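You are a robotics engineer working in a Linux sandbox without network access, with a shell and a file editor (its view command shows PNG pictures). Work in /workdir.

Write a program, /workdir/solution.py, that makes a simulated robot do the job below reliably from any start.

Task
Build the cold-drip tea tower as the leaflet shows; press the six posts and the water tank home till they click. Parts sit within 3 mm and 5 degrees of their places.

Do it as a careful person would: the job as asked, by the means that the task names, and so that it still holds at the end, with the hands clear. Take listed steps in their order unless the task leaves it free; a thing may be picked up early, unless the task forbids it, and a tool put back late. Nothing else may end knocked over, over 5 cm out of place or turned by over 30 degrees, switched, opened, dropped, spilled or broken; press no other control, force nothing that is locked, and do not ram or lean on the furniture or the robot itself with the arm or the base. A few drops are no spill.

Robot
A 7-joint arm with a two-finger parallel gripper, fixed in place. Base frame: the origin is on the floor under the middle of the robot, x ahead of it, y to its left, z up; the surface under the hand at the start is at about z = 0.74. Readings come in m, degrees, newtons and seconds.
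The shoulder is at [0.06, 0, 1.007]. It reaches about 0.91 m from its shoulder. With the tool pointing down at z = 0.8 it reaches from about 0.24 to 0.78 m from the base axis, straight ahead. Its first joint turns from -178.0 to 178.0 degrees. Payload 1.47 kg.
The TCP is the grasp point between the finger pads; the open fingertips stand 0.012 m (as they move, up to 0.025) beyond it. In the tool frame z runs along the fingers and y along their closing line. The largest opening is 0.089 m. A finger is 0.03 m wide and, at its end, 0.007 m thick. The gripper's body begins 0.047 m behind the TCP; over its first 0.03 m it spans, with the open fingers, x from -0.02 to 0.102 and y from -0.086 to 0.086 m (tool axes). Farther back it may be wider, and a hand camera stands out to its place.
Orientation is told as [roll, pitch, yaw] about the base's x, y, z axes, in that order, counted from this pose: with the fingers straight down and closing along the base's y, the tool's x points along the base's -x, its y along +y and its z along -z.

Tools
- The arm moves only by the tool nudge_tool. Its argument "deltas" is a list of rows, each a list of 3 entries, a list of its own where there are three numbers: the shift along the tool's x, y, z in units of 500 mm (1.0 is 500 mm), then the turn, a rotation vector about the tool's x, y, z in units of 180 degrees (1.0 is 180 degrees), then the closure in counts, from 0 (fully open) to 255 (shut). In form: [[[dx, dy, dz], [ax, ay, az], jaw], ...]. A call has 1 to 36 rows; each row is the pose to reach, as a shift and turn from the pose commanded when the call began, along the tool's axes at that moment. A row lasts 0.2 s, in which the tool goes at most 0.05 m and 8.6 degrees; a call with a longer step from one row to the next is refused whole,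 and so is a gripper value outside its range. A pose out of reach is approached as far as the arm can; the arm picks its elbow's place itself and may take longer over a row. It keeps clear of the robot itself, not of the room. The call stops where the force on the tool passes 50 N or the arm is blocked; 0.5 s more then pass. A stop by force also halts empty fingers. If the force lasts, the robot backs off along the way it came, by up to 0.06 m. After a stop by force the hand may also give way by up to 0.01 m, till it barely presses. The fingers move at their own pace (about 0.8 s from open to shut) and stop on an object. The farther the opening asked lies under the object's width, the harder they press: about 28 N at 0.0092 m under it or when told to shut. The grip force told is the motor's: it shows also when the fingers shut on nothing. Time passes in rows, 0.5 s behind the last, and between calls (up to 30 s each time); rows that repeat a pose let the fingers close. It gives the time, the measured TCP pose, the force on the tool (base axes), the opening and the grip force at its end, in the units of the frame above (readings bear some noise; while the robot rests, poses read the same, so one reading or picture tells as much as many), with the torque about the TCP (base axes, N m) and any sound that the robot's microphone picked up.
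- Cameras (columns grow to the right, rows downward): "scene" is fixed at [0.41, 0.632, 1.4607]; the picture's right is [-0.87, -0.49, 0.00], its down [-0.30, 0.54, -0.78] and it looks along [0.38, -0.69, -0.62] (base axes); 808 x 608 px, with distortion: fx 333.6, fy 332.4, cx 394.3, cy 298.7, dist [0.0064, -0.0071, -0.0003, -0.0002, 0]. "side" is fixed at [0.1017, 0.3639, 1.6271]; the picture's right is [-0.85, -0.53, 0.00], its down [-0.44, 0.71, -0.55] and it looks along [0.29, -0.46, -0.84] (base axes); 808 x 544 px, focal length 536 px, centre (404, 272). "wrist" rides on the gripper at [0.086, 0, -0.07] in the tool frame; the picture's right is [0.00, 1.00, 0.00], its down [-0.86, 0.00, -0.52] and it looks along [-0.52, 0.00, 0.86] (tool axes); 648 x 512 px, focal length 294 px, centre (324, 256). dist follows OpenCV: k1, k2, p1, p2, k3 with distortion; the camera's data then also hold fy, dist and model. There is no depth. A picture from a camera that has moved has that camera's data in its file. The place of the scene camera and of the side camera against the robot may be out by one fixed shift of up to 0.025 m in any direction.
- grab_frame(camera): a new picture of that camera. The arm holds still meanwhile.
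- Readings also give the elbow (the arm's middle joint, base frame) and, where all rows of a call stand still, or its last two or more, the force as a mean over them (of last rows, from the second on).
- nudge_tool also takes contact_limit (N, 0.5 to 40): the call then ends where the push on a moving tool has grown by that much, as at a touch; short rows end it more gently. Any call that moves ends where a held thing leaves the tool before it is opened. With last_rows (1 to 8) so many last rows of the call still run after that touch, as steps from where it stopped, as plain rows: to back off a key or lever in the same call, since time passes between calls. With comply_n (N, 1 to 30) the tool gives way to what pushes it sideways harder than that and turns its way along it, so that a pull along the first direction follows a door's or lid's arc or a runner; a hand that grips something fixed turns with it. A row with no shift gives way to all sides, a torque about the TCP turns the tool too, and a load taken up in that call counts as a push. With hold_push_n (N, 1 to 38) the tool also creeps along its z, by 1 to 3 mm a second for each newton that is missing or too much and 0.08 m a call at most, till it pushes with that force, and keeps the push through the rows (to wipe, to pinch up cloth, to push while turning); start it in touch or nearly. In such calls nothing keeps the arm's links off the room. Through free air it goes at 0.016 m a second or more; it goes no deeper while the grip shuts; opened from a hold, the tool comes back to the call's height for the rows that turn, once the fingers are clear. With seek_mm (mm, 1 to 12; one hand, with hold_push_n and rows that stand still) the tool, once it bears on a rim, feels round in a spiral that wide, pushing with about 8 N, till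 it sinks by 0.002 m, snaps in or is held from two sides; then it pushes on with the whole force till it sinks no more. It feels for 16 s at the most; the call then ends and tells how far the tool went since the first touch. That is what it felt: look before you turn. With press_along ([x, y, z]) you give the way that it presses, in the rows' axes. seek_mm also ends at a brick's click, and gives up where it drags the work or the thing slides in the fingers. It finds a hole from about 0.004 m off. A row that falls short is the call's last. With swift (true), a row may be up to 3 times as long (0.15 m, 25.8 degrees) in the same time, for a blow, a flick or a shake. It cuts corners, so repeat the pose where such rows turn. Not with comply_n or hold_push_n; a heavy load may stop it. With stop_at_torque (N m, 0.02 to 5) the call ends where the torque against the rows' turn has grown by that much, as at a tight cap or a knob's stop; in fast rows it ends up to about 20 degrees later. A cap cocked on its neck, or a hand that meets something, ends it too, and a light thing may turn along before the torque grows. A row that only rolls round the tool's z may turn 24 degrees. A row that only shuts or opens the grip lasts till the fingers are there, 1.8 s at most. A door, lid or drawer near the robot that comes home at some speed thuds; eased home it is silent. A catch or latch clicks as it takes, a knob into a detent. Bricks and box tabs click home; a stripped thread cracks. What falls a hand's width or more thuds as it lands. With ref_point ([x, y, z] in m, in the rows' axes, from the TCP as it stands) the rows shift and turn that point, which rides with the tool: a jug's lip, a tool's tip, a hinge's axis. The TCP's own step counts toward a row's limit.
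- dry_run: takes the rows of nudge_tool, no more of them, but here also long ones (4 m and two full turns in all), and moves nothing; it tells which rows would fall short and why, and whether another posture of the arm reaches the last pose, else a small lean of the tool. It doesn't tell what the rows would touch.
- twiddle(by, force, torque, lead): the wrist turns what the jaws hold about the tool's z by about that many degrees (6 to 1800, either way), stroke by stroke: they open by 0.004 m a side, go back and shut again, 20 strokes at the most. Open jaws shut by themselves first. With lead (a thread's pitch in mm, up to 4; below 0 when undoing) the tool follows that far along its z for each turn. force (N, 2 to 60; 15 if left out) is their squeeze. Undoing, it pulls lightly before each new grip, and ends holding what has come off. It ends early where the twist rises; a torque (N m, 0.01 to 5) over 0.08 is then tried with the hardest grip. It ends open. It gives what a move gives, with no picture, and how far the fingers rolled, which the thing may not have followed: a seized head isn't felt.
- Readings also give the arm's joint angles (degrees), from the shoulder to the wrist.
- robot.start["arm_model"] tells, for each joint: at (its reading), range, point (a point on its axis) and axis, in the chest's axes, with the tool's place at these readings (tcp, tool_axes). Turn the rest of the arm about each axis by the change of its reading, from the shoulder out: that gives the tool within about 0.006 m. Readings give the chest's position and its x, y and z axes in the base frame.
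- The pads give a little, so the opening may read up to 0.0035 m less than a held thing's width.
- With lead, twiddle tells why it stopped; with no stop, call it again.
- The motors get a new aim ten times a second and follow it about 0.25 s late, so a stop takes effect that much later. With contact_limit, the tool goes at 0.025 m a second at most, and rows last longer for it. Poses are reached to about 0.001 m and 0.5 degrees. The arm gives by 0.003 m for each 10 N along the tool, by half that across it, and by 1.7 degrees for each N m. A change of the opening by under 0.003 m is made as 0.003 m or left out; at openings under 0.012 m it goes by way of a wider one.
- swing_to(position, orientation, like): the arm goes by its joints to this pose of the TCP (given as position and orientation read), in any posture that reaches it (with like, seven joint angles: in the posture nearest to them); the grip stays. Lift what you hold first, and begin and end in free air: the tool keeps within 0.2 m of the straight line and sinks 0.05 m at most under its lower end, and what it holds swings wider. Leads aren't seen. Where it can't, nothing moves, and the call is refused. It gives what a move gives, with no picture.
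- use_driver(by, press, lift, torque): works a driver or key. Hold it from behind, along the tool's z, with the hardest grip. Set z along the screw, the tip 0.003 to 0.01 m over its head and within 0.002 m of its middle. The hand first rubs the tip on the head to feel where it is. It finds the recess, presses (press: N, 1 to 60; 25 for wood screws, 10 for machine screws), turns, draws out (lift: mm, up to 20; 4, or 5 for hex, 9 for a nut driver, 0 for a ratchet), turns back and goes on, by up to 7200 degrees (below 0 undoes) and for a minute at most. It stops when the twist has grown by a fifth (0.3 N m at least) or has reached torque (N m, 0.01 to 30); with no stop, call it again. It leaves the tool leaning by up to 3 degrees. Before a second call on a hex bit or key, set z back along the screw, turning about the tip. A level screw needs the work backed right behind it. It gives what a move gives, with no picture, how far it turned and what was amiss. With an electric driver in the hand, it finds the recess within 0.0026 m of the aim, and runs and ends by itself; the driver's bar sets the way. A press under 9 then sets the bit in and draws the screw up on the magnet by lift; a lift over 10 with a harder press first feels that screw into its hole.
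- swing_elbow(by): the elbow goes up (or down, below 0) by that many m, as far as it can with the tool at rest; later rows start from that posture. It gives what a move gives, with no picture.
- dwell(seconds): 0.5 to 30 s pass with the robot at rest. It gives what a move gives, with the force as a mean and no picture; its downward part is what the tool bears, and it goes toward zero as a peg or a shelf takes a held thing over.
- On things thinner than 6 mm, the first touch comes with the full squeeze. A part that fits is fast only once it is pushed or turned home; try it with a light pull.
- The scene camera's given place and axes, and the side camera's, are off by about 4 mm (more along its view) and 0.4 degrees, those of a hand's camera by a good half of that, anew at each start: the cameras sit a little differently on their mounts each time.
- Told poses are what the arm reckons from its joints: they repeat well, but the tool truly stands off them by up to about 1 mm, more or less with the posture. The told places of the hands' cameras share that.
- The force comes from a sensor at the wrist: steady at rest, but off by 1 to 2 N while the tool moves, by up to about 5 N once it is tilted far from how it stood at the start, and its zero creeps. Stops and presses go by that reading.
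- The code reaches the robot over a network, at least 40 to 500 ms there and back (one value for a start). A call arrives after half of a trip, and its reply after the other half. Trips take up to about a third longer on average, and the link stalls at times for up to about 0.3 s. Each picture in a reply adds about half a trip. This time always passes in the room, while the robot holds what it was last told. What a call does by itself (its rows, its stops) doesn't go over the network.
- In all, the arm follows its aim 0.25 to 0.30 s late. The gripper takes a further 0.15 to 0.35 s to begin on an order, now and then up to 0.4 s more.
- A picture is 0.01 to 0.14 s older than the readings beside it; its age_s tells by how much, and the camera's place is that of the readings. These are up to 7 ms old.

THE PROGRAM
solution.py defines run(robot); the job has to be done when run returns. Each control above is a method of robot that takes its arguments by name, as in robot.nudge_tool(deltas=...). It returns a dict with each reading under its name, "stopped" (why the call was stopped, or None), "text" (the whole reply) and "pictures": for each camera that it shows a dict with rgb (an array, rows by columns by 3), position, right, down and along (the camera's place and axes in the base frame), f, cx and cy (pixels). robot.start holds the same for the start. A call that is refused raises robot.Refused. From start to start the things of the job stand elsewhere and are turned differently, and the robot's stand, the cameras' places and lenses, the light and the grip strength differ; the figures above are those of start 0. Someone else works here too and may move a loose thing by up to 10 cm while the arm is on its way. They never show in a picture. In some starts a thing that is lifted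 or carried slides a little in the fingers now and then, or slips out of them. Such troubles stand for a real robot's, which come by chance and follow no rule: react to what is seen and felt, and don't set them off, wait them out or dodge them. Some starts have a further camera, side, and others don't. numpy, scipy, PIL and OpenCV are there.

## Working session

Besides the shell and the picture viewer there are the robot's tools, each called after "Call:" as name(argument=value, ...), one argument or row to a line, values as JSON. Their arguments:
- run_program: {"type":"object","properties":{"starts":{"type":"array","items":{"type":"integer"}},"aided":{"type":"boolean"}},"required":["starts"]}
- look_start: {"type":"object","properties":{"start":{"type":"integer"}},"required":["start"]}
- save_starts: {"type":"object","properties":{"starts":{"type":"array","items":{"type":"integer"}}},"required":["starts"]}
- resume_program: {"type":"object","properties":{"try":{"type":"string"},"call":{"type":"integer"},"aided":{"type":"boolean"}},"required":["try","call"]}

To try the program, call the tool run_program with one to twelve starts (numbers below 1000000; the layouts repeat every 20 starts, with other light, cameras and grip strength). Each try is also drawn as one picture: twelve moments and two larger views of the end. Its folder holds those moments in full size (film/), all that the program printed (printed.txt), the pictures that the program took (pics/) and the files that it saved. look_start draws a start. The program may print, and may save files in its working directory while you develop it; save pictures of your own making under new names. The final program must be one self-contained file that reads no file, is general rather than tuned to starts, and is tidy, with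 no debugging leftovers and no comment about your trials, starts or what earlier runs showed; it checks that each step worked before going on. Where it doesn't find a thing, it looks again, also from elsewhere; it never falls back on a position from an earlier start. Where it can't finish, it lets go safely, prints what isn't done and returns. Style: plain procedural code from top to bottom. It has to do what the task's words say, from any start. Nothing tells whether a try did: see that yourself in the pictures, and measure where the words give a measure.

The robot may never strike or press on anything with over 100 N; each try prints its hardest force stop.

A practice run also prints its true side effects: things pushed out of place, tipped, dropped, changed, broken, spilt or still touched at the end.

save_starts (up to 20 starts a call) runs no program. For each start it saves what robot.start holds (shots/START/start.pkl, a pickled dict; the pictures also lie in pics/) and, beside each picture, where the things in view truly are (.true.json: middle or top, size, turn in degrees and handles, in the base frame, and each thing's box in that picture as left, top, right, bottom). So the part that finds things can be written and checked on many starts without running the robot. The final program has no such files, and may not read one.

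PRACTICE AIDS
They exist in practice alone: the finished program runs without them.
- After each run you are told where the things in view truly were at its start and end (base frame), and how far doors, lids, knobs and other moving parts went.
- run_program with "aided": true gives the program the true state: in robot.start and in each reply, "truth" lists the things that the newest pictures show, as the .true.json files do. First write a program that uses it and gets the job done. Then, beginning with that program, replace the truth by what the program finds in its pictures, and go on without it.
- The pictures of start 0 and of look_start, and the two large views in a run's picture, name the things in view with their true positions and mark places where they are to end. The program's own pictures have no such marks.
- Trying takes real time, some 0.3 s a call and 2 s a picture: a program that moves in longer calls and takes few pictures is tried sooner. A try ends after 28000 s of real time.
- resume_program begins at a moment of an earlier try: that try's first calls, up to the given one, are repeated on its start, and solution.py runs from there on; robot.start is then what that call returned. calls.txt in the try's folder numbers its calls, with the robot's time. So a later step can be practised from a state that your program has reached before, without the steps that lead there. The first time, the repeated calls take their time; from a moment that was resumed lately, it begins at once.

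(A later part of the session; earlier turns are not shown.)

```bash
cd /workdir; cat src/d_sight.py src/e_find.py src/f_room.py
```

```text
# ---------------------------------------------------------------- pictures and fitting

def make_view(picture, opening):
    """What the fitting needs of a wrist picture."""
    told = pose(1000 * np.array(picture["position"]))
    told[:3, :3] = Rotation.from_matrix(np.transpose([picture[k] for k in ("right", "down", "along")])).as_matrix()
    image = cv2.GaussianBlur(picture["rgb"].astype(np.float32), (0, 0), 0.7)
    level = 32 * (cv2.GaussianBlur(image.mean(2), (0, 0), 5)[..., None] + 40)
    across, down = cv2.Scharr(image, -1, 1, 0) / level, cv2.Scharr(image, -1, 0, 1) / level
    slopes = np.dstack([(across ** 2 - down ** 2).sum(2), (2 * across * down).sum(2)])
    view = SimpleNamespace(told=told, tool=told @ inv(WRIST_CAMERA), image=np.float16(image), slopes=slopes, kept={},
                           focal=picture["f"], centre=np.array([picture["cx"], picture["cy"]]) - 0.5,
                           open=np.pad(np.ones_like(picture["rgb"][4:-4, 4:-4, 0]), 4))
    view.grain = np.median(np.sqrt(norm(slopes)))
    balls = hand_balls(opening)
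    pixels, depths = project(view, apply(view.tool, balls[:, :3]))
    for pixel, depth, radius in zip(pixels, depths, balls[:, 3]):
        if depth > 2 * radius:
            cv2.circle(view.open, tuple(int(c) for c in pixel), int(view.focal * (radius + 1) / depth), 0, -1)
    return view


def camera_of(view):
    return view.told @ S.mount_error


def project(view, points):
    """Pixels and depths of points."""
    camera = camera_of(view)
    local = (points - camera[:3, 3]) @ camera[:3, :3]
    depths = local[..., 2]
    return view.centre + view.focal * local[..., :2] / np.maximum(depths, 1)[..., None], depths


def pick_pixels(image, pixels):
    """The image's values at pixels; beyond its border, those at the border."""
    column = np.clip(pixels[..., 0] + 0.5, 0, image.shape[1] - 1).astype(int)
    return image[np.clip(pixels[..., 1] + 0.5, 0, image.shape[0] - 1).astype(int), column]


def in_sight(view, points):
    """Which points lie in the picture and clear of the hand."""
    pixels, depths = project(view, points)
    return (depths > 20) & (pick_pixels(view.open, pixels) > 0)


def unhidden(view, points, screens):
    """Which points the camera sees past the given parts."""
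    rays = unit(camera_of(view)[:3, 3] - points)
    steps = np.cumsum(np.linspace(1.5, 11, 36))
    screens = [part for part in screens if part.kind not in CLEAR]
    return in_sight(view, points) & (distance_to(screens, points[:, None] + steps[:, None] * rays[:, None]).min(1) > -0.6)


def eye_in(poses, view):
    """The camera's place in the frame of each pose."""
    return (inv(poses) @ camera_of(view))[..., :3, 3]


def facing_edges(view, kind, poses):
    """Which of a part's edge samples are on its outline, or on a side that faces the camera."""
    points, _, one, other = SHAPES[kind].edges.transpose(1, 0, 2)
    first, second = (eye_in(poses, view) @ normals.T > dot(points, normals) for normals in (one, other))
    return np.where(dot(one, other) > 0.995, first != second, first | second | (kind in CLEAR))


def visible_edges(view, parts, screens):
    """Points and directions of the parts' edges and outlines that show in the view."""
    edges = np.vstack([carry(part.pose, part.shape.edges[facing_edges(view, part.kind, part.pose), :2]) for part in parts])
    return edges[unhidden(view, edges[:, 0], parts + screens)]


def match_edges(view, edges, spread):
    """For each edge sample: the pixel offset of the likeliest edge in the picture, its weight (0 to 1),
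    and how the sample's own offset grows as it shifts in the room."""
    pixels, depths = project(view, edges[:, 0])
    along = unit(project(view, edges[:, 0] + 0.1 * edges[:, 1])[0] - pixels)
    normal = along[:, ::-1] * (1, -1)
    steps = np.arange(-2 * spread - 1, 2 * spread + 1.1, 0.5)
    line = np.float32(pixels[:, None] + steps[:, None] * normal[:, None])
    slopes = cv2.remap(view.slopes, line, None, cv2.INTER_CUBIC)
    double = np.stack([normal[:, 0] ** 2 - normal[:, 1] ** 2, 2 * normal[:, 0] * normal[:, 1]], -1)
    strength = np.sqrt(np.maximum(dot(slopes, double[:, None]), 0))
    before, peak, after = strength[:, :-2], strength[:, 1:-1], strength[:, 2:]
    offsets = steps[1:-1] + 0.25 * (before - after) / np.minimum(before - 2 * peak + after, -1e-9)
    weights = (peak > np.maximum(before, after)) * peak ** 2 / (peak ** 2 + (3 * view.grain) ** 2)
    weights = weights * np.exp(-0.5 * (offsets / spread) ** 2)
    best = np.arange(len(edges)), (weights * peak ** 0.5).argmax(1)
    pull = np.column_stack([view.focal * normal, -dot(normal, pixels - view.centre)]) / depths[:, None]
    return np.where(weights[best] > 0, offsets[best], 0), weights[best], pull @ camera_of(view)[:3, :3].T


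def levers(frame, points, pull):
    """How the offsets grow with a shift along, and a turn about, each of the frame's axes."""
    return np.hstack([pull @ frame[:3, :3], np.radians(np.cross(points - frame[:3, 3], pull)) @ frame[:3, :3]])


def refine(parts, views, frame, play, spreads=(3, 2, 1.4, 1, 0.7), screens=(), mount_play=1e-4):
    """Moves the parts as one till their edges lie on those in the views, and tells how well they do (0 to 1).

    play says how far they may be off along and about the frame's axes, mount_play the same for the camera's mount.
    """
    stiffness = 1 / np.append(play, mount_play * np.ones(6)) ** 2
    total, fit = np.zeros(12), 0.0
    for spread in spreads:
        shown = [(view, visible_edges(view, parts, list(screens))) for view in views]
        shown = [(view, edges) for view, edges in shown if len(edges)]
        if sum(len(edges) for _, edges in shown) < 15:
            return 0.0
        for _ in range(2):
            rows, offsets, weights = [], [], []
            for view, edges in shown:
                offset, weight, pull = match_edges(view, edges, spread)
                rows.append(np.hstack([levers(frame, edges[:, 0], pull), -levers(camera_of(view), edges[:, 0], pull)]))
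                offsets.append(offset)
                weights.append(weight)
            rows, offsets, weights = np.vstack(rows), np.hstack(offsets), np.hstack(weights)
            weighted = rows.T * weights / spread ** 2
            step = np.linalg.solve(weighted @ rows + np.diag(stiffness), weighted @ offsets - stiffness * total)
            total += step
            shift = frame @ pose(step[:3], step[3:6]) @ inv(frame)
            S.mount_error = S.mount_error @ pose(step[6:9], step[9:])
            for part in parts:
                part.pose = shift @ part.pose
            shown = [(view, carry(shift, edges)) for view, edges in shown]
            fit = weights.mean()
    return fit


# ---------------------------------------------------------------- finding the parts

# Colour of each skin against the bench's green, as (warmth, purpleness, brightness): middle and spread.
TONES = dict(oak=((0.70, 0.07, -0.15), (0.10, 0.05, 0.30)), walnut=((0.60, 0.22, -0.80), (0.18, 0.07, 0.30)),
             brass=((1.20, -0.50, -0.30), (0.40, 0.22, 0.70)), amber=((0.90, 0.17, -0.50), (0.25, 0.09, 0.18)),
             steel=((0.03, 0.21, -0.25), (0.05, 0.04, 0.30)), blue=((-0.60, 0.48, -0.35), (0.25, 0.14, 0.50)),
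             cork=((0.60, 0.08, -0.15), (0.18, 0.05, 0.22)), white=((0.06, 0.20, 0.50), (0.05, 0.05, 0.15)),
             dark=((0.50, 0.10, -1.40), (0.80, 0.40, 0.45)), glass=((0.00, 0.11, 0.08), (0.05, 0.035, 0.20)),
             bench=((0.00, 0.00, -0.15), (0.03, 0.025, 0.50)))
MARKS = {"foot": "oak", "large shelf": "oak", "small shelf": "oak", "thick post": "walnut", "thin post": "walnut",
         "lid": "walnut", "carafe": "cork", "amber glass": "amber", "infuser": "steel", "dish": "blue",
         "nozzle": "brass", "tank": "white"}
TILE, REACH = 60, 930


def tones_of(view):
    red, green, blue = np.log(view.image + np.float32(4), dtype=np.float32).transpose(2, 0, 1)
    return np.dstack([red - blue, red + blue - 2 * green, green])


def learn_green(views):
    """The bench's colour: the commonest of the greens."""
    tones = np.vstack([tones_of(view)[::4, ::4][view.open[::4, ::4] > 0] for view in views])
    tones = tones[(tones[:, 1] < -0.12) & (np.abs(tones[:, 0]) < 0.3)]
    if len(tones) < 2000:
        raise Trouble("the bench is not in sight")
    S.green = np.median(tones, 0)
    S.green = np.median(tones[norm((tones - S.green)[:, :2]) < 0.05], 0)


def likeness(view, skin):
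    """How much each pixel looks like the skin (0 to 255); the hand and the border look like nothing."""
    if skin not in view.kept:
        tones = tones_of(view) - np.float32(S.green)
        bench = norm(tones[..., :2]) < 0.04
        if bench.mean() > 0.05:
            tones[..., 2] -= np.median(tones[bench, 2])
        middle, spread = np.float32(TONES[skin])
        off = cv2.transform(((tones - middle) / spread) ** 2, np.full((1, 3), 0.2))
        view.kept[skin] = np.uint8(255 / (1 + off * off * off)) * view.open
    return view.kept[skin]


def bench_spots(centre, count, step):
    """A square grid of points on the bench."""
    steps = (np.arange(count) - (count - 1) / 2) * step
    return np.stack(np.meshgrid(centre[0] + steps, centre[1] + steps, [S.table], indexing="ij"), -1)[:, :, 0]


def top_view(views, skin, spots, height):
    """The mean likeness to a skin over the views, at a height above each spot."""
    total, seen = np.zeros((2,) + spots.shape[:-1])
    for view in views:
        points = spots + height * UP
        sees = in_sight(view, points)
        total += sees * pick_pixels(likeness(view, skin), project(view, points)[0])
        seen += sees
    return total / 255 / np.maximum(seen, 1)


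def attitudes(kind, any_way):
    """Ways in which a part can rest on the bench, or lean on something, as poses over the origin."""
    shape = SHAPES[kind]
    step = np.degrees(8 / shape.radius)
    if kind in HOLES:
        flips = (0, 180) if kind == "large shelf" else (0,)
        turns = np.vstack([pitch(flip) @ spin(np.arange(0, 120, step)) for flip in flips])
        if any_way:
            turns = np.vstack([turns] + [pose(turn=15 * way) @ turns for way in heading(np.arange(0.0, 360, 45))])
    else:
        tilts = np.arange(181.0)
        heights = -apply(pitch(tilts) @ spin(90), shape.edges[:, 0] - shape.middle)[..., 2].min(1)
        tilts = tilts[::15] if any_way else tilts[heights == ndimage.minimum_filter1d(heights, 9)]
        counts = [max(1, int(360 * np.sin(np.radians(tilt)) / step)) for tilt in tilts]
        turns = np.vstack([spin(np.arange(count) * 360 / count) @ pitch(tilt) for tilt, count in zip(tilts, counts)]) @ spin(90)
    poses = turns @ pose(-shape.middle)
    poses[:, 2, 3] -= apply(poses, shape.edges[:, 0])[..., 2].min(1)
    return poses


def edge_likeness(view, slack):
    """How much of an edge lies within slack pixels (0 to 255), in a layer for each of eight directions."""
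    if slack not in view.kept:
        square = np.maximum(view.slopes @ np.float32(heading(np.arange(0.0, 360, 45))[:, :2].T), 0)
        layers = cv2.dilate(np.uint8(255 * square / (square + (4 * view.grain) ** 2)), np.ones((2 * slack + 1,) * 2))
        view.kept[slack] = np.ascontiguousarray(layers.transpose(2, 0, 1) * view.open)
    return view.kept[slack]


def layers_of(view, starts, ends):
    """The layer for the direction that each edge has in the view."""
    return np.round(bearing(project(view, ends)[0] - project(view, starts)[0]) / 22.5 + 4).astype(int) % 8


def some_of(samples, usable):
    """Up to 32 usable samples for each pose, and which of the 32 are real."""
    order = np.argsort(~usable, axis=1, kind="stable")[:, :32]
    return samples[order], np.take_along_axis(usable, order, 1)


def sweep(view, image, points, real, shifts, layers=0):
    """The image's mean (0 to 1) over the real points of each pose, for each shift of that pose."""
    def index(pixels):
        return np.round(pixels).astype(int) @ (1, image.shape[-1])

    moves = index(project(view, points[0, 0] + shifts)[0] - project(view, points[0, 0])[0])
    places = np.where(real, index(project(view, points)[0]) + layers * view.open.size, -image.size)
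    totals = image.take(places[..., None] + moves, mode="clip").sum(1, np.uint16)
    return totals / (255 * np.maximum(real.sum(1, keepdims=True), 4))


def colour_scores(kind, poses, shifts, views):
    """How well the part's colours, and their absence round it, match the views: a score per pose and shift."""
    shape = SHAPES[kind]
    shares = np.bincount(shape.skins[(shape.skins != list(SKINS).index("d")) | (kind == "knob")]) ** 0.3
    scores = 0
    for skin in np.flatnonzero(shares):
        points, normals = shape.faces[np.flatnonzero(shape.skins == skin)[:250]].transpose(1, 0, 2)
        outer = dot(points[:, :2], normals[:, :2]) > -1
        for view in views:
            image = likeness(view, list(SKINS.values())[skin])
            sight = unit(eye_in(poses, view))
            facing = sight @ normals.T
            within, real = some_of(points, (facing > 0.1) | (kind in CLEAR))
            scores = scores + shares[skin] * sweep(view, image, apply(poses, within), real, shifts)
            beyond, real = some_of(points + 6 * normals, (np.abs(facing) < 0.3) & outer)
            real &= shape.distance(beyond + np.linspace(-1, 1, 6)[:, None, None, None] * shape.radius * sight[:, None]).min(0) > 2
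            scores = scores - 0.7 * shares[skin] * sweep(view, image, apply(poses, beyond), real, shifts)
    return np.maximum(scores, 0) / shares.sum() / len(views)


def edge_scores(kind, poses, shifts, views):
    """How well the part's edges match the views: a score per pose and shift."""
    scores = 0
    for view in views:
        edges, real = some_of(SHAPES[kind].edges, facing_edges(view, kind, poses))
        points = apply(poses, edges[:, :, 0])
        layers = layers_of(view, points, apply(poses, edges[:, :, 0] + edges[:, :, 1]))
        slack = int(project(view, points[0, 0])[1] < 350)
        scores = scores + sweep(view, edge_likeness(view, slack), points, real, shifts, layers)
    return scores / len(views)


def best_views(views, point, radius, count):
    """The nearest views that show the space round a point."""
    probes = point + radius * np.vstack([0 * UP, heading(np.arange(0.0, 360, 45))])
    shown = np.array([in_sight(view, probes).mean() for view in views])
    costs = np.array([norm(camera_of(view)[:3, 3] - point) for view in views]) / (shown + 0.01) ** 2
    return [views[k] for k in np.argsort(costs)[:count] if shown[k] > 0.6]


def tilt_of(T):
    return angle_between(T[..., :3, 2], UP)


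def turn_to_knob(nozzle, views):
    """Turns the nozzle about its axis to where the views show its knob."""
    turns = nozzle.pose @ spin(np.arange(0.0, 360, 4))
    shifts = np.mgrid[-1:2:2, -1:2:2, -1:2:2].reshape(3, -1).T
    scores = colour_scores("knob", turns @ KNOB_POSE, shifts, views) * edge_scores("knob", turns @ KNOB_POSE, shifts, views)
    nozzle.pose = turns[scores.max(1).argmax()]


def settle_on(part, views, screens):
    """Refines a loose part's pose and tells how well its edges fit."""
    def play(tilt):
        return 6, 6, 6, tilt, tilt, 6 if part.kind in KEYED else 0.01

    refine([part], views, part.pose @ pose(part.shape.middle), play(8), (5, 3, 2, 1.4), screens)
    if part.kind == "nozzle":
        turn_to_knob(part, views)
    level = min(tilt_of(part.pose), 180 - tilt_of(part.pose)) < 4
    if level:
        part.pose = levelled(part.pose, middle_of(part))
    return refine([part], views, part.pose @ pose(part.shape.middle), play(0.01 if level else 8), (2, 1.4, 1, 0.7), screens)


def levelled(T, pivot):
    """The pose turned about a point so that its z axis is plumb."""
    return pose(pivot) @ pose(turn=np.degrees(np.cross(T[:3, 2], UP * np.sign(T[2, 2])))) @ pose(-pivot) @ T


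def rate(part, views, screens):
    """Refines a guessed part and gives it a score from its edges and colours."""
    views = best_views(views, middle_of(part), part.shape.radius, 6)
    part.score = 0.0
    if views:
        edges = settle_on(part, views, screens)
        colours = colour_scores(part.kind, part.pose[None], np.zeros((1, 3)), views)[0, 0]
        sunk = max(0, S.table - apply(part.pose, part.shape.edges[:, 0])[:, 2].min() - 4)
        part.score = np.sqrt(edges * colours) * min(1, 0.6 + 0.2 * len(views)) - 0.02 * sunk
        part.score *= 1 - 0.04 * (tilt_of(part.pose) > 150)
    return part.score


def overlaps(part, others, share=0.15):
    def inside(a, b):
        return (distance_to([b], surface_of(a, 300)) < 1).mean() > share

    return any(inside(part, other) or inside(other, part) for other in others)


def search(kind, views, known, centre, radius, any_way=False):
    """The likeliest poses of a kind of part within a radius of a point, as scored parts, the best first."""
    spots = bench_spots(centre, 10 * (2 * radius // TILE + 1), TILE / 10)
    marked = np.max([top_view(views, MARKS[kind], spots, height) for height in (10, 30, 65)], 0)
    marked = ndimage.uniform_filter((marked > 0.3) * 1.0, 16)[5::10, 5::10] > 0.01
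    bench = ndimage.uniform_filter(top_view(views, "bench", spots, 0), 34)[5::10, 5::10] > 0.1
    tiles = spots[5::10, 5::10][marked & bench]
    poses = attitudes(kind, any_way)
    shifts = np.mgrid[-28:32:4, -28:32:4, :17:8].reshape(3, -1).T
    guesses = []
    for tile in tiles[norm((tiles - centre)[:, :2]) < radius]:
        chosen = best_views(views, tile + 30 * UP, 30, 4)
        if chosen:
            scores = colour_scores(kind, pose(tile) @ poses, shifts, chosen)
            if scores.max() > 0.15:
                scores = np.sqrt(scores * edge_scores(kind, pose(tile) @ poses, shifts, chosen)) - 0.002 * shifts[:, 2]
                scores *= scores == ndimage.maximum_filter(scores.reshape(-1, 15, 15, 3), (1, 9, 9, 5)).reshape(scores.shape)
                for best in {scores[0].argmax(), *np.argsort(-scores, None)[:8]}:
                    turn, shift = divmod(best, len(shifts))
                    guesses.append((scores[turn, shift], make_part(kind, pose(tile + shifts[shift]) @ poses[turn])))
    tried, found = [], []
    guesses.sort(key=lambda guess: -guess[0])
    for _, part in guesses:
        beside = [axis for middle, axis in tried if norm(middle - middle_of(part)) < 25]
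        if len(beside) < (5 if radius == REACH else 12) and all(angle_between(axis, part.pose[:3, 2]) > 10 for axis in beside) and not overlaps(part, known, 0.35):
            tried.append((middle_of(part), part.pose[:3, 2]))
            if rate(part, views, known) > 0.1 and not overlaps(part, known):
                found.append(part)
            if len(tried) >= (30 if "post" in kind else 16):
                break
    return sorted(found, key=lambda part: -part.score)


# ---------------------------------------------------------------- free space

CELL, LEVELS = 8, 42
MAST = np.array([-100.0, 190.0])  # the upright of the robot's own stand
BLOCKED = 100  # costs from here on mean that something would be touched


def map_clutter(views, parts):
    """Maps what else stands on the bench: space is free where the bench or one of the parts shows behind it."""
    spots = bench_spots(S.shoulder, 2 * (REACH + 100) // CELL, CELL)
    heights = np.full(spots.shape[:2], LEVELS)
    bare = np.minimum(*(distance_to(parts, spots + height * UP, 20.0) for height in (8, 28))) < 14
    for view in views:
        free = cv2.erode(np.uint8(likeness(view, "bench") > 100), np.ones((3, 3)))
        bare |= pick_pixels(free, project(view, spots)[0]) > 0
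        for part in parts:
            pixels, depths = project(view, surface_of(part))
            for pixel, depth in zip(pixels[depths > 100].astype(int).tolist(), depths[depths > 100]):
                cv2.circle(free, pixel, int(5 * view.focal / depth + 2), 1, -1)
        free *= view.open
        for level in range(LEVELS):
            left = heights > level
            clear = pick_pixels(free, project(view, spots[left] + level * CELL * UP)[0])
            heights[left] = np.where(clear, level, heights[left])
    heights = ndimage.grey_opening(np.maximum(heights, 2 * ~bare), 2)
    bench = ndimage.binary_opening(heights == 0, iterations=3)
    middle = len(heights) / 2
    on_the_way = [middle + share * (np.indices(heights.shape) - middle) for share in np.arange(0.2, 1, 0.04)]
    beyond_edge = np.any([bench[tuple(cells.astype(int))] for cells in on_the_way], 0)
    solid = np.arange(LEVELS + 10) < (heights * beyond_edge)[..., None]
    S.clutter = CELL * (ndimage.distance_transform_edt(~solid) - ndimage.distance_transform_edt(solid) - 0.5)
    S.spots, S.room = spots, CELL * ndimage.distance_transform_edt(heights == 0)


def clutter_distance(points):
    if S.clutter is None:
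        return np.full(points.shape[:-1], np.inf)
    cells = np.clip(np.round((points - S.spots[0, 0]) / CELL).astype(int), 0, np.array(S.clutter.shape) - 1)
    return S.clutter[cells[..., 0], cells[..., 1], cells[..., 2]]


def crowding(points, radii, parts):
    """Cost of sets of balls for coming near the bench, the parts, the clutter and the robot's own uprights."""
    def gap_cost(distances):
        gap = np.clip((distances - radii).min(-1), 0, 30)
        return (6 - gap / 5) / (gap + 2) + BLOCKED * (gap < 0.5)

    column = norm(points[..., :2] - S.shoulder[:2]) - 75 + 10 * np.maximum(0, points[..., 2] - S.shoulder[2] - 100)
    cost = gap_cost(np.minimum(column, norm(points[..., :2] - MAST) - 50))
    cost += BLOCKED * ((points[..., 2] - radii).min(-1) < S.table + 0.5)
    cost += np.minimum(15 - (clutter_distance(points) - radii).min(-1), 60).clip(0) ** 2 / 60
    for part in parts:
        cost += gap_cost(distance_to([part], points, np.max(radii) + 30.0))
    return cost


def arm_cost(q, parts):
    """Cost of postures for how near the forearm and the wrist come to things."""
    _, pivots, axes = forward(q)
    elbow, wrist, flange = pivots[..., 3, :], pivots[..., 5, :], pivots[..., 6, :]
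    points = [elbow, wrist, (wrist + flange) / 2] + [wrist - back * axes[..., 4, :] for back in (70, 140, 210, 280)]
    return crowding(np.stack(points, -2), np.array([70, 60, 55, 52, 52, 52, 55]), parts)


def hand_cost(tools, opening, parts, margin=0, held=None):
    """Cost of tool poses for how near the hand, and a held part, come to things."""
    balls = hand_balls(opening)
    if held:
        balls = np.vstack([balls, np.insert(apply(S.grip, held.shape.faces[:200, 0]), 3, 1, axis=1)])
    return crowding(apply(tools, balls[:, :3]), balls[:, 3] + margin, parts)


def others_than(*some):
    return [part for part in S.parts if not any(part is one for one in some)]


def sight_cost(tools, point, parts):
    """1 for each tool pose from which the parts hide a point from the hand's camera, else 0."""
    rays = unit((tools @ WRIST_CAMERA)[:, None, :3, 3] - point)
    screens = [part for part in parts if part.kind not in CLEAR]
    return 1.0 * (distance_to(screens, point + np.arange(8, 200, 4)[:, None] * rays).min(1) < 1)
```

```bash
cd /workdir; cat src/g_move.py src/h_locate.py
```

```text
# ---------------------------------------------------------------- moving and looking

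def note(reply):
    """Keeps the readings of a reply, and notices when the held part is gone."""
    S.tool = pose(1000 * np.array(reply["position"]))
    S.tool[:3, :3] = Rotation.from_euler("xyz", reply["orientation"], degrees=True).as_matrix() @ HAND_DOWN[:3, :3]
    S.q = np.array(reply["joint angles"])
    S.opening = 1000 * reply["opening"]
    S.clicks += "snap" in str(reply.get("heard"))
    if S.held:
        S.held.pose = S.tool @ S.grip
        if S.opening < S.width - 7:
            part, S.held = S.held, None
            raise Trouble(f"the {part.kind} slipped out of the fingers")
    return reply


def move(target, step=30.0, rest=0, **options):
    """Moves the tool in a straight line, by at most step per row; tells why it was stopped, if it was."""
    change = inv(S.tool) @ target
    shift, turn = change[:3, 3], turn_of(change)
    count = int(np.clip(np.ceil(max(norm(shift) / step, norm(turn) / 6)), 1, 36 - rest))
    shares = np.minimum(np.arange(1, count + rest + 1) / count, 1)
    rows = [[(share * shift / 500).tolist(), (share * turn / 180).tolist(), S.jaw] for share in shares]
    return note(S.robot.nudge_tool(deltas=rows, **options))["stopped"]


def set_jaw(opening):
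    S.jaw = int(np.clip(255 * (1 - opening / FULL_OPENING), 0, 255))
    move(S.tool, rest=1)


def push(force, **options):
    """Pushes straight down with a force."""
    way = (-UP @ S.tool[:3, :3]).tolist()
    return move(S.tool, rest=5, hold_push_n=force, press_along=way, **options)


def settle(target):
    """Corrects what the arm fell short of the target."""
    for _ in range(4):
        off = inv(S.tool) @ target
        if norm(off[:3, 3]) < 0.35 and norm(turn_of(off)) < 0.25:
            break
        move(S.tool @ pose(0.7 * off[:3, 3], 0.7 * turn_of(off)))


def approach(target, way, stages, limit=6):
    """Feels its way to the target from the given distances along a direction; tells whether it touched something."""
    for distance in stages:
        stage = pose(distance * way) @ target
        if move(stage, step=max(1.5, norm(stage[:3, 3] - S.tool[:3, 3]) / 5), contact_limit=limit):
            return True
    return False


def swing(q):
    """Moves the joints straight to q."""
    target = forward(q)[0]
    angles = Rotation.from_matrix((target @ HAND_DOWN)[:3, :3]).as_euler("xyz", degrees=True)
    reply = S.robot.swing_to(position=(target[:3, 3] / 1000).tolist(), orientation=angles.tolist(), like=q.tolist())
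    if note(reply)["stopped"]:
        raise Trouble("the arm was stopped on its way")


def split(corners, step):
    """Postures along a path through the joint space, about step degrees apart."""
    postures = []
    for start, end in zip(corners, corners[1:]):
        count = int(np.ceil(np.abs((end - start) / (1, 1, 1, 1, 1.5, 1.5, 3)).max() / step))
        postures += list(np.linspace(start, end, count + 1)[1:])
    return np.array(postures or corners[-1:])


def raised(q, level):
    """The posture with the tool at a level or above it, drawn in as far as that takes."""
    tool = forward(q)[0]
    if tool[2, 3] > level - 20:
        return q
    inwards = -heading(bearing(tool[:3, 3] - S.shoulder))
    postures, reached = solve_from(pose((level - tool[2, 3]) * UP + np.arange(0, 300, 40)[:, None] * inwards) @ tool, q)
    return postures[reached.argmax()]


def path_cost(corners):
    """Cost of a path for its length, its height and its nearest approach to things."""
    postures, parts = split(corners, 2), others_than(S.held)
    tools = forward(postures)[0]
    margin = np.minimum(norm(tools[:, :3, 3] - tools[0, :3, 3]), norm(tools[:, :3, 3] - tools[-1, :3, 3]))
    crowded = hand_cost(tools, S.opening, parts, np.minimum(margin / 5, 15)[:, None], S.held) + arm_cost(postures, parts)
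    return (crowded - max(crowded[0], crowded[-1])).max() + len(postures) / 100 + tools[:, 2, 3].mean() / 400


def travel(goal):
    """Takes the arm through free air to a posture."""
    for _ in range(3):
        levels = S.table + np.arange(60, 480, 45)
        paths = [[S.q, raised(S.q, level), raised(goal, level), goal] for level in levels]
        middle = np.array([(S.q[0] + goal[0]) / 2, -15, 0, 85, 0, 85, (S.q[6] + goal[6]) / 2])
        paths += [[*path[:2], middle, *path[2:]] for path in paths[2::3]]
        costs = [path_cost(path) for path in paths]
        for k in np.argsort(costs)[:4]:
            if costs[k] > BLOCKED / 2:
                raise Trouble("there is no free way for the arm")
            done = 0
            try:
                for posture in split(paths[k], 40):
                    swing(posture)
                    done += 1
                return
            except S.robot.Refused:
                if done:
                    break
    raise Trouble("the arm finds no way")


def snap():
    """A view from the hand's camera, once the arm has come to rest."""
    note(S.robot.dwell(seconds=0.5))
    return make_view(S.robot.grab_frame(camera="wrist")["pictures"]["wrist"], S.opening)


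def survey():
    """Views of the whole bench, from two rings of places above it."""
    inner = [(side, 480, 450, 15) for side in np.linspace(-85, 105, 9)]
    outer = [(side, 670, 420, 31) for side in np.linspace(-75, 95, 8)]
    views = []
    for side, radius, height, tilt in inner + outer[::-1] if S.q[0] < 10 else inner[::-1] + outer:
        camera = pose((*S.shoulder[:2], S.table + height) + radius * heading(side))
        q, cost = solve((camera @ spin(side + 180) @ pitch(tilt) @ HAND_DOWN @ pose(-WRIST_CAMERA[:3, 3]))[None])
        if cost[0] + hand_cost(forward(q)[0], S.opening, S.parts, 20)[0] < BLOCKED:
            try:
                travel(q[0])
            except Trouble:
                continue
            views.append(snap())
    return views


def look_at(point, parts, count=2, distance=220):
    """Close views of a point, from different sides and past the given parts."""
    turns = (spin(np.arange(0.0, 360, 15))[:, None] @ pitch(np.arange(-30.0, 76, 15))).reshape(-1, 4, 4) @ HAND_DOWN
    sight = pitch(-20)[:3, 2]
    turns = np.vstack([turns @ pose(-far * sight - WRIST_CAMERA[:3, 3]) for far in (distance, distance + 70)])
    tools, rays = pose(point) @ turns, turns[:, :3, :3] @ sight
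    q, costs = solve(tools)
    costs += ((angle_between(rays, -UP) - 32) / 20) ** 2 + 3 * sight_cost(tools, point, parts) + norm(turns[:, :3, 3]) / 70
    costs += hand_cost(tools, S.opening, others_than(S.held), 20, S.held) + arm_cost(q, others_than(S.held))
    views = []
    for _ in range(count + 3):
        best = (costs + np.abs((q - S.q) / (1, 1, 1, 1, 1, 1, 3)).max(1) / 100).argmin()
        if len(views) == count or costs[best] > BLOCKED:
            break
        try:
            travel(q[best])
            views.append(snap())
        except Trouble:
            costs[best] = np.inf
        costs += 4 * np.maximum(0, 1 - angle_between(rays, rays[best]) / 55)
    return views


# ---------------------------------------------------------------- keeping track of the parts

SEARCH_ORDER = ("large shelf", "small shelf", "lid", *["thick post"] * 3, *["thin post"] * 3, "infuser", "nozzle", "tank",
                "dish", "amber glass", "carafe")
SURE = 0.56  # a score that nothing but the right part gets


def is_good(part):
    """Whether a part's score from a close look will do; glass shows less well."""
    return part.score > {"carafe": 0.32, "tank": 0.38, "amber glass": 0.45}.get(part.kind, 0.5)


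def tower():
    """The foot and what has been built on it."""
    return [part for part in S.parts if part.place is not None]


def set_tower(foot_pose):
    for part in tower():
        part.pose = foot_pose @ part.place


def inspect(part, radius=130):
    """Takes a close look where the part should be and updates its pose and score; gives the views."""
    others, before = others_than(part), middle_of(part)
    views = look_at(before, others, distance=max(220, 3.2 * part.shape.radius))
    rate(part, views, others)
    for any_way in (False, True):
        if views and part.score < (0.6, SURE)[any_way]:
            for found in search(part.kind, views, others, before, 40 if is_good(part) else radius, any_way)[:1]:
                if found.score > part.score + 0.02:
                    part.pose, part.score = found.pose, found.score
    return views


def find(kind, views):
    """The part of a kind that the views show best, apart from those known already; doubts are settled by a close look."""
    guesses = []
    for guess in search(kind, views, S.parts, S.shoulder, REACH):
        if len(guesses) < 4 and not overlaps(guess, guesses):
            guesses.append(guess)
            if guess.score < SURE:
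                inspect(guess, 50)
            if is_good(guess):
                return guess
    if not guesses:
        raise Trouble(f"the {kind} is not to be found")
    return max(guesses, key=lambda guess: guess.score)


def find_foot(views):
    """Finds the foot exactly, and with it the bench's height and how the camera sits on the hand."""
    foot = find("foot", views)
    views = look_at(middle_of(foot), [], 4, 270) + best_views(views, middle_of(foot), foot.shape.radius, 6)
    for spreads in ((6, 4, 3, 2), (2, 1.4, 1, 0.7, 0.7)):
        fit = refine([foot], views, foot.pose, (8, 8, 8, 0.01, 0.01, 5), spreads, mount_play=np.repeat([3, 0.5], 3))
    if fit < 0.4:
        raise Trouble("the foot cannot be made out")
    foot.place, S.table = np.eye(4), foot.pose[2, 3]
    S.parts.append(foot)


def find_tower():
    """Finds the tower again after it has been moved."""
    foot = S.parts[0]
    views = look_at(middle_of(foot), tower()[1:], 3, 330)
    options = [foot.pose] + [found.pose for found in search("foot", views, [], middle_of(foot), 130)[:2]]
    fits = []
    for option in np.vstack([option @ THREE_WAYS for option in options]):
        set_tower(pose((S.table - option[2, 3]) * UP) @ levelled(option, option[:3, 3]))
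        fits.append((refine(tower(), views, foot.pose, (5, 5, 0.3, 0.01, 0.01, 4)), foot.pose))
    set_tower(max(fits, key=lambda fit: fit[0])[1])


def take_stock():
    """Finds all loose parts and maps the bench."""
    set_jaw(14)
    views = survey()
    learn_green(views)
    map_clutter(views, tower())
    if S.parts:
        find_tower()
    else:
        find_foot(views)
    S.parts = tower()
    wanted = list(SEARCH_ORDER)
    for part in S.parts[1:]:
        wanted.remove(part.kind)
    for kind in wanted:
        S.parts.append(find(kind, views))
    map_clutter(views, S.parts)


def likely_slides(view, edges, pads):
    """The slides and turns between the pads that bring edges onto those in the view, and how far-fetched each is."""
    slides, turns = np.mgrid[-18:19, :1, -18:23].reshape(3, -1).T, np.arange(-24.0, 25, 2)
    changes = pads @ pose(slides) @ pitch(turns)[:, None] @ inv(pads)
    costs = norm(slides @ pads[:3, :3].T * (1, 1, 0.3)) + np.abs(turns)[:, None]
    image, layers = edge_likeness(view, 1), layers_of(view, edges[:, 0], edges[:, 0] + edges[:, 1])
    scores = -0.004 * costs
    for row, some in zip(scores, changes):
        columns, rows = np.int32(project(view, apply(some, edges[:, 0]))[0].T + 0.5)
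        row += image[layers[:, None], rows.clip(0, image.shape[1] - 1), columns.clip(0, image.shape[2] - 1)].mean(0) / 255
    scores *= scores == ndimage.maximum_filter(scores.reshape(len(turns), 37, 41), 3).reshape(scores.shape)
    best = np.unravel_index(np.argsort(-scores, None)[:12], scores.shape)
    return zip(changes[best], costs[best])


def check_grip(view):
    """Updates how the held part sits in the fingers."""
    part, start, pads = S.held, view.tool @ S.grip, view.tool @ pose((fingertip(S.width) - 8) * UP)
    part.pose = start
    edges, fits = visible_edges(view, [part], tower()), []
    for change, cost in [(np.eye(4), 0), *likely_slides(view, edges[:120], pads)] if len(edges) > 20 else []:
        part.pose = change @ start
        fit = refine([part], [view], pads, (PLAY, PLAY, PLAY, 0.1, PLAY, 0.1), (3, 2, 1.4, 1), tower())
        shown = len(visible_edges(view, [part], tower())) / len(edges)
        fits.append((fit * min(1, shown / 0.85) ** 0.5 - 0.012 * cost, part.pose))
    part.pose = max(fits, key=lambda fit: fit[0], default=(0, start))[1]
    if part.kind == "nozzle":
        refine([part], [view], part.pose, (0.01, 0.01, 0.01, 0.01, 0.01, 4))
    S.grip = inv(view.tool) @ part.pose


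def check_tower(view, step, loose):
    """Updates the tower's pose from a view, going by the parts that take the step's part; tells whether it is in place."""
    foot, before = S.parts[0], S.parts[0].pose
    fit = refine(tower(), [view], foot.pose, (2, 2, 0.2, 0.01, 0.01, 1), (5, 3, 2, 1.4, 1), [loose])
    if fit < 0.35:
        set_tower(before)
        return False
    bases = [part for part in tower() if part.kind == step.base]
    screens = [part for part in tower() if part.kind != step.base] + [loose]
    turn = 0.01 if step.base not in (*HOLES, "thick post", "thin post") else 0.3
    refine(bases, [view], foot.pose, (0.5, 0.5, 0.1, 0.01, 0.01, turn), (2, 1.4, 1), screens)
    moved = bases[0].pose @ inv(bases[0].place)
    set_tower(pose((S.table - moved[2, 3]) * UP) @ levelled(moved, moved[:3, 3]))
    return True
```

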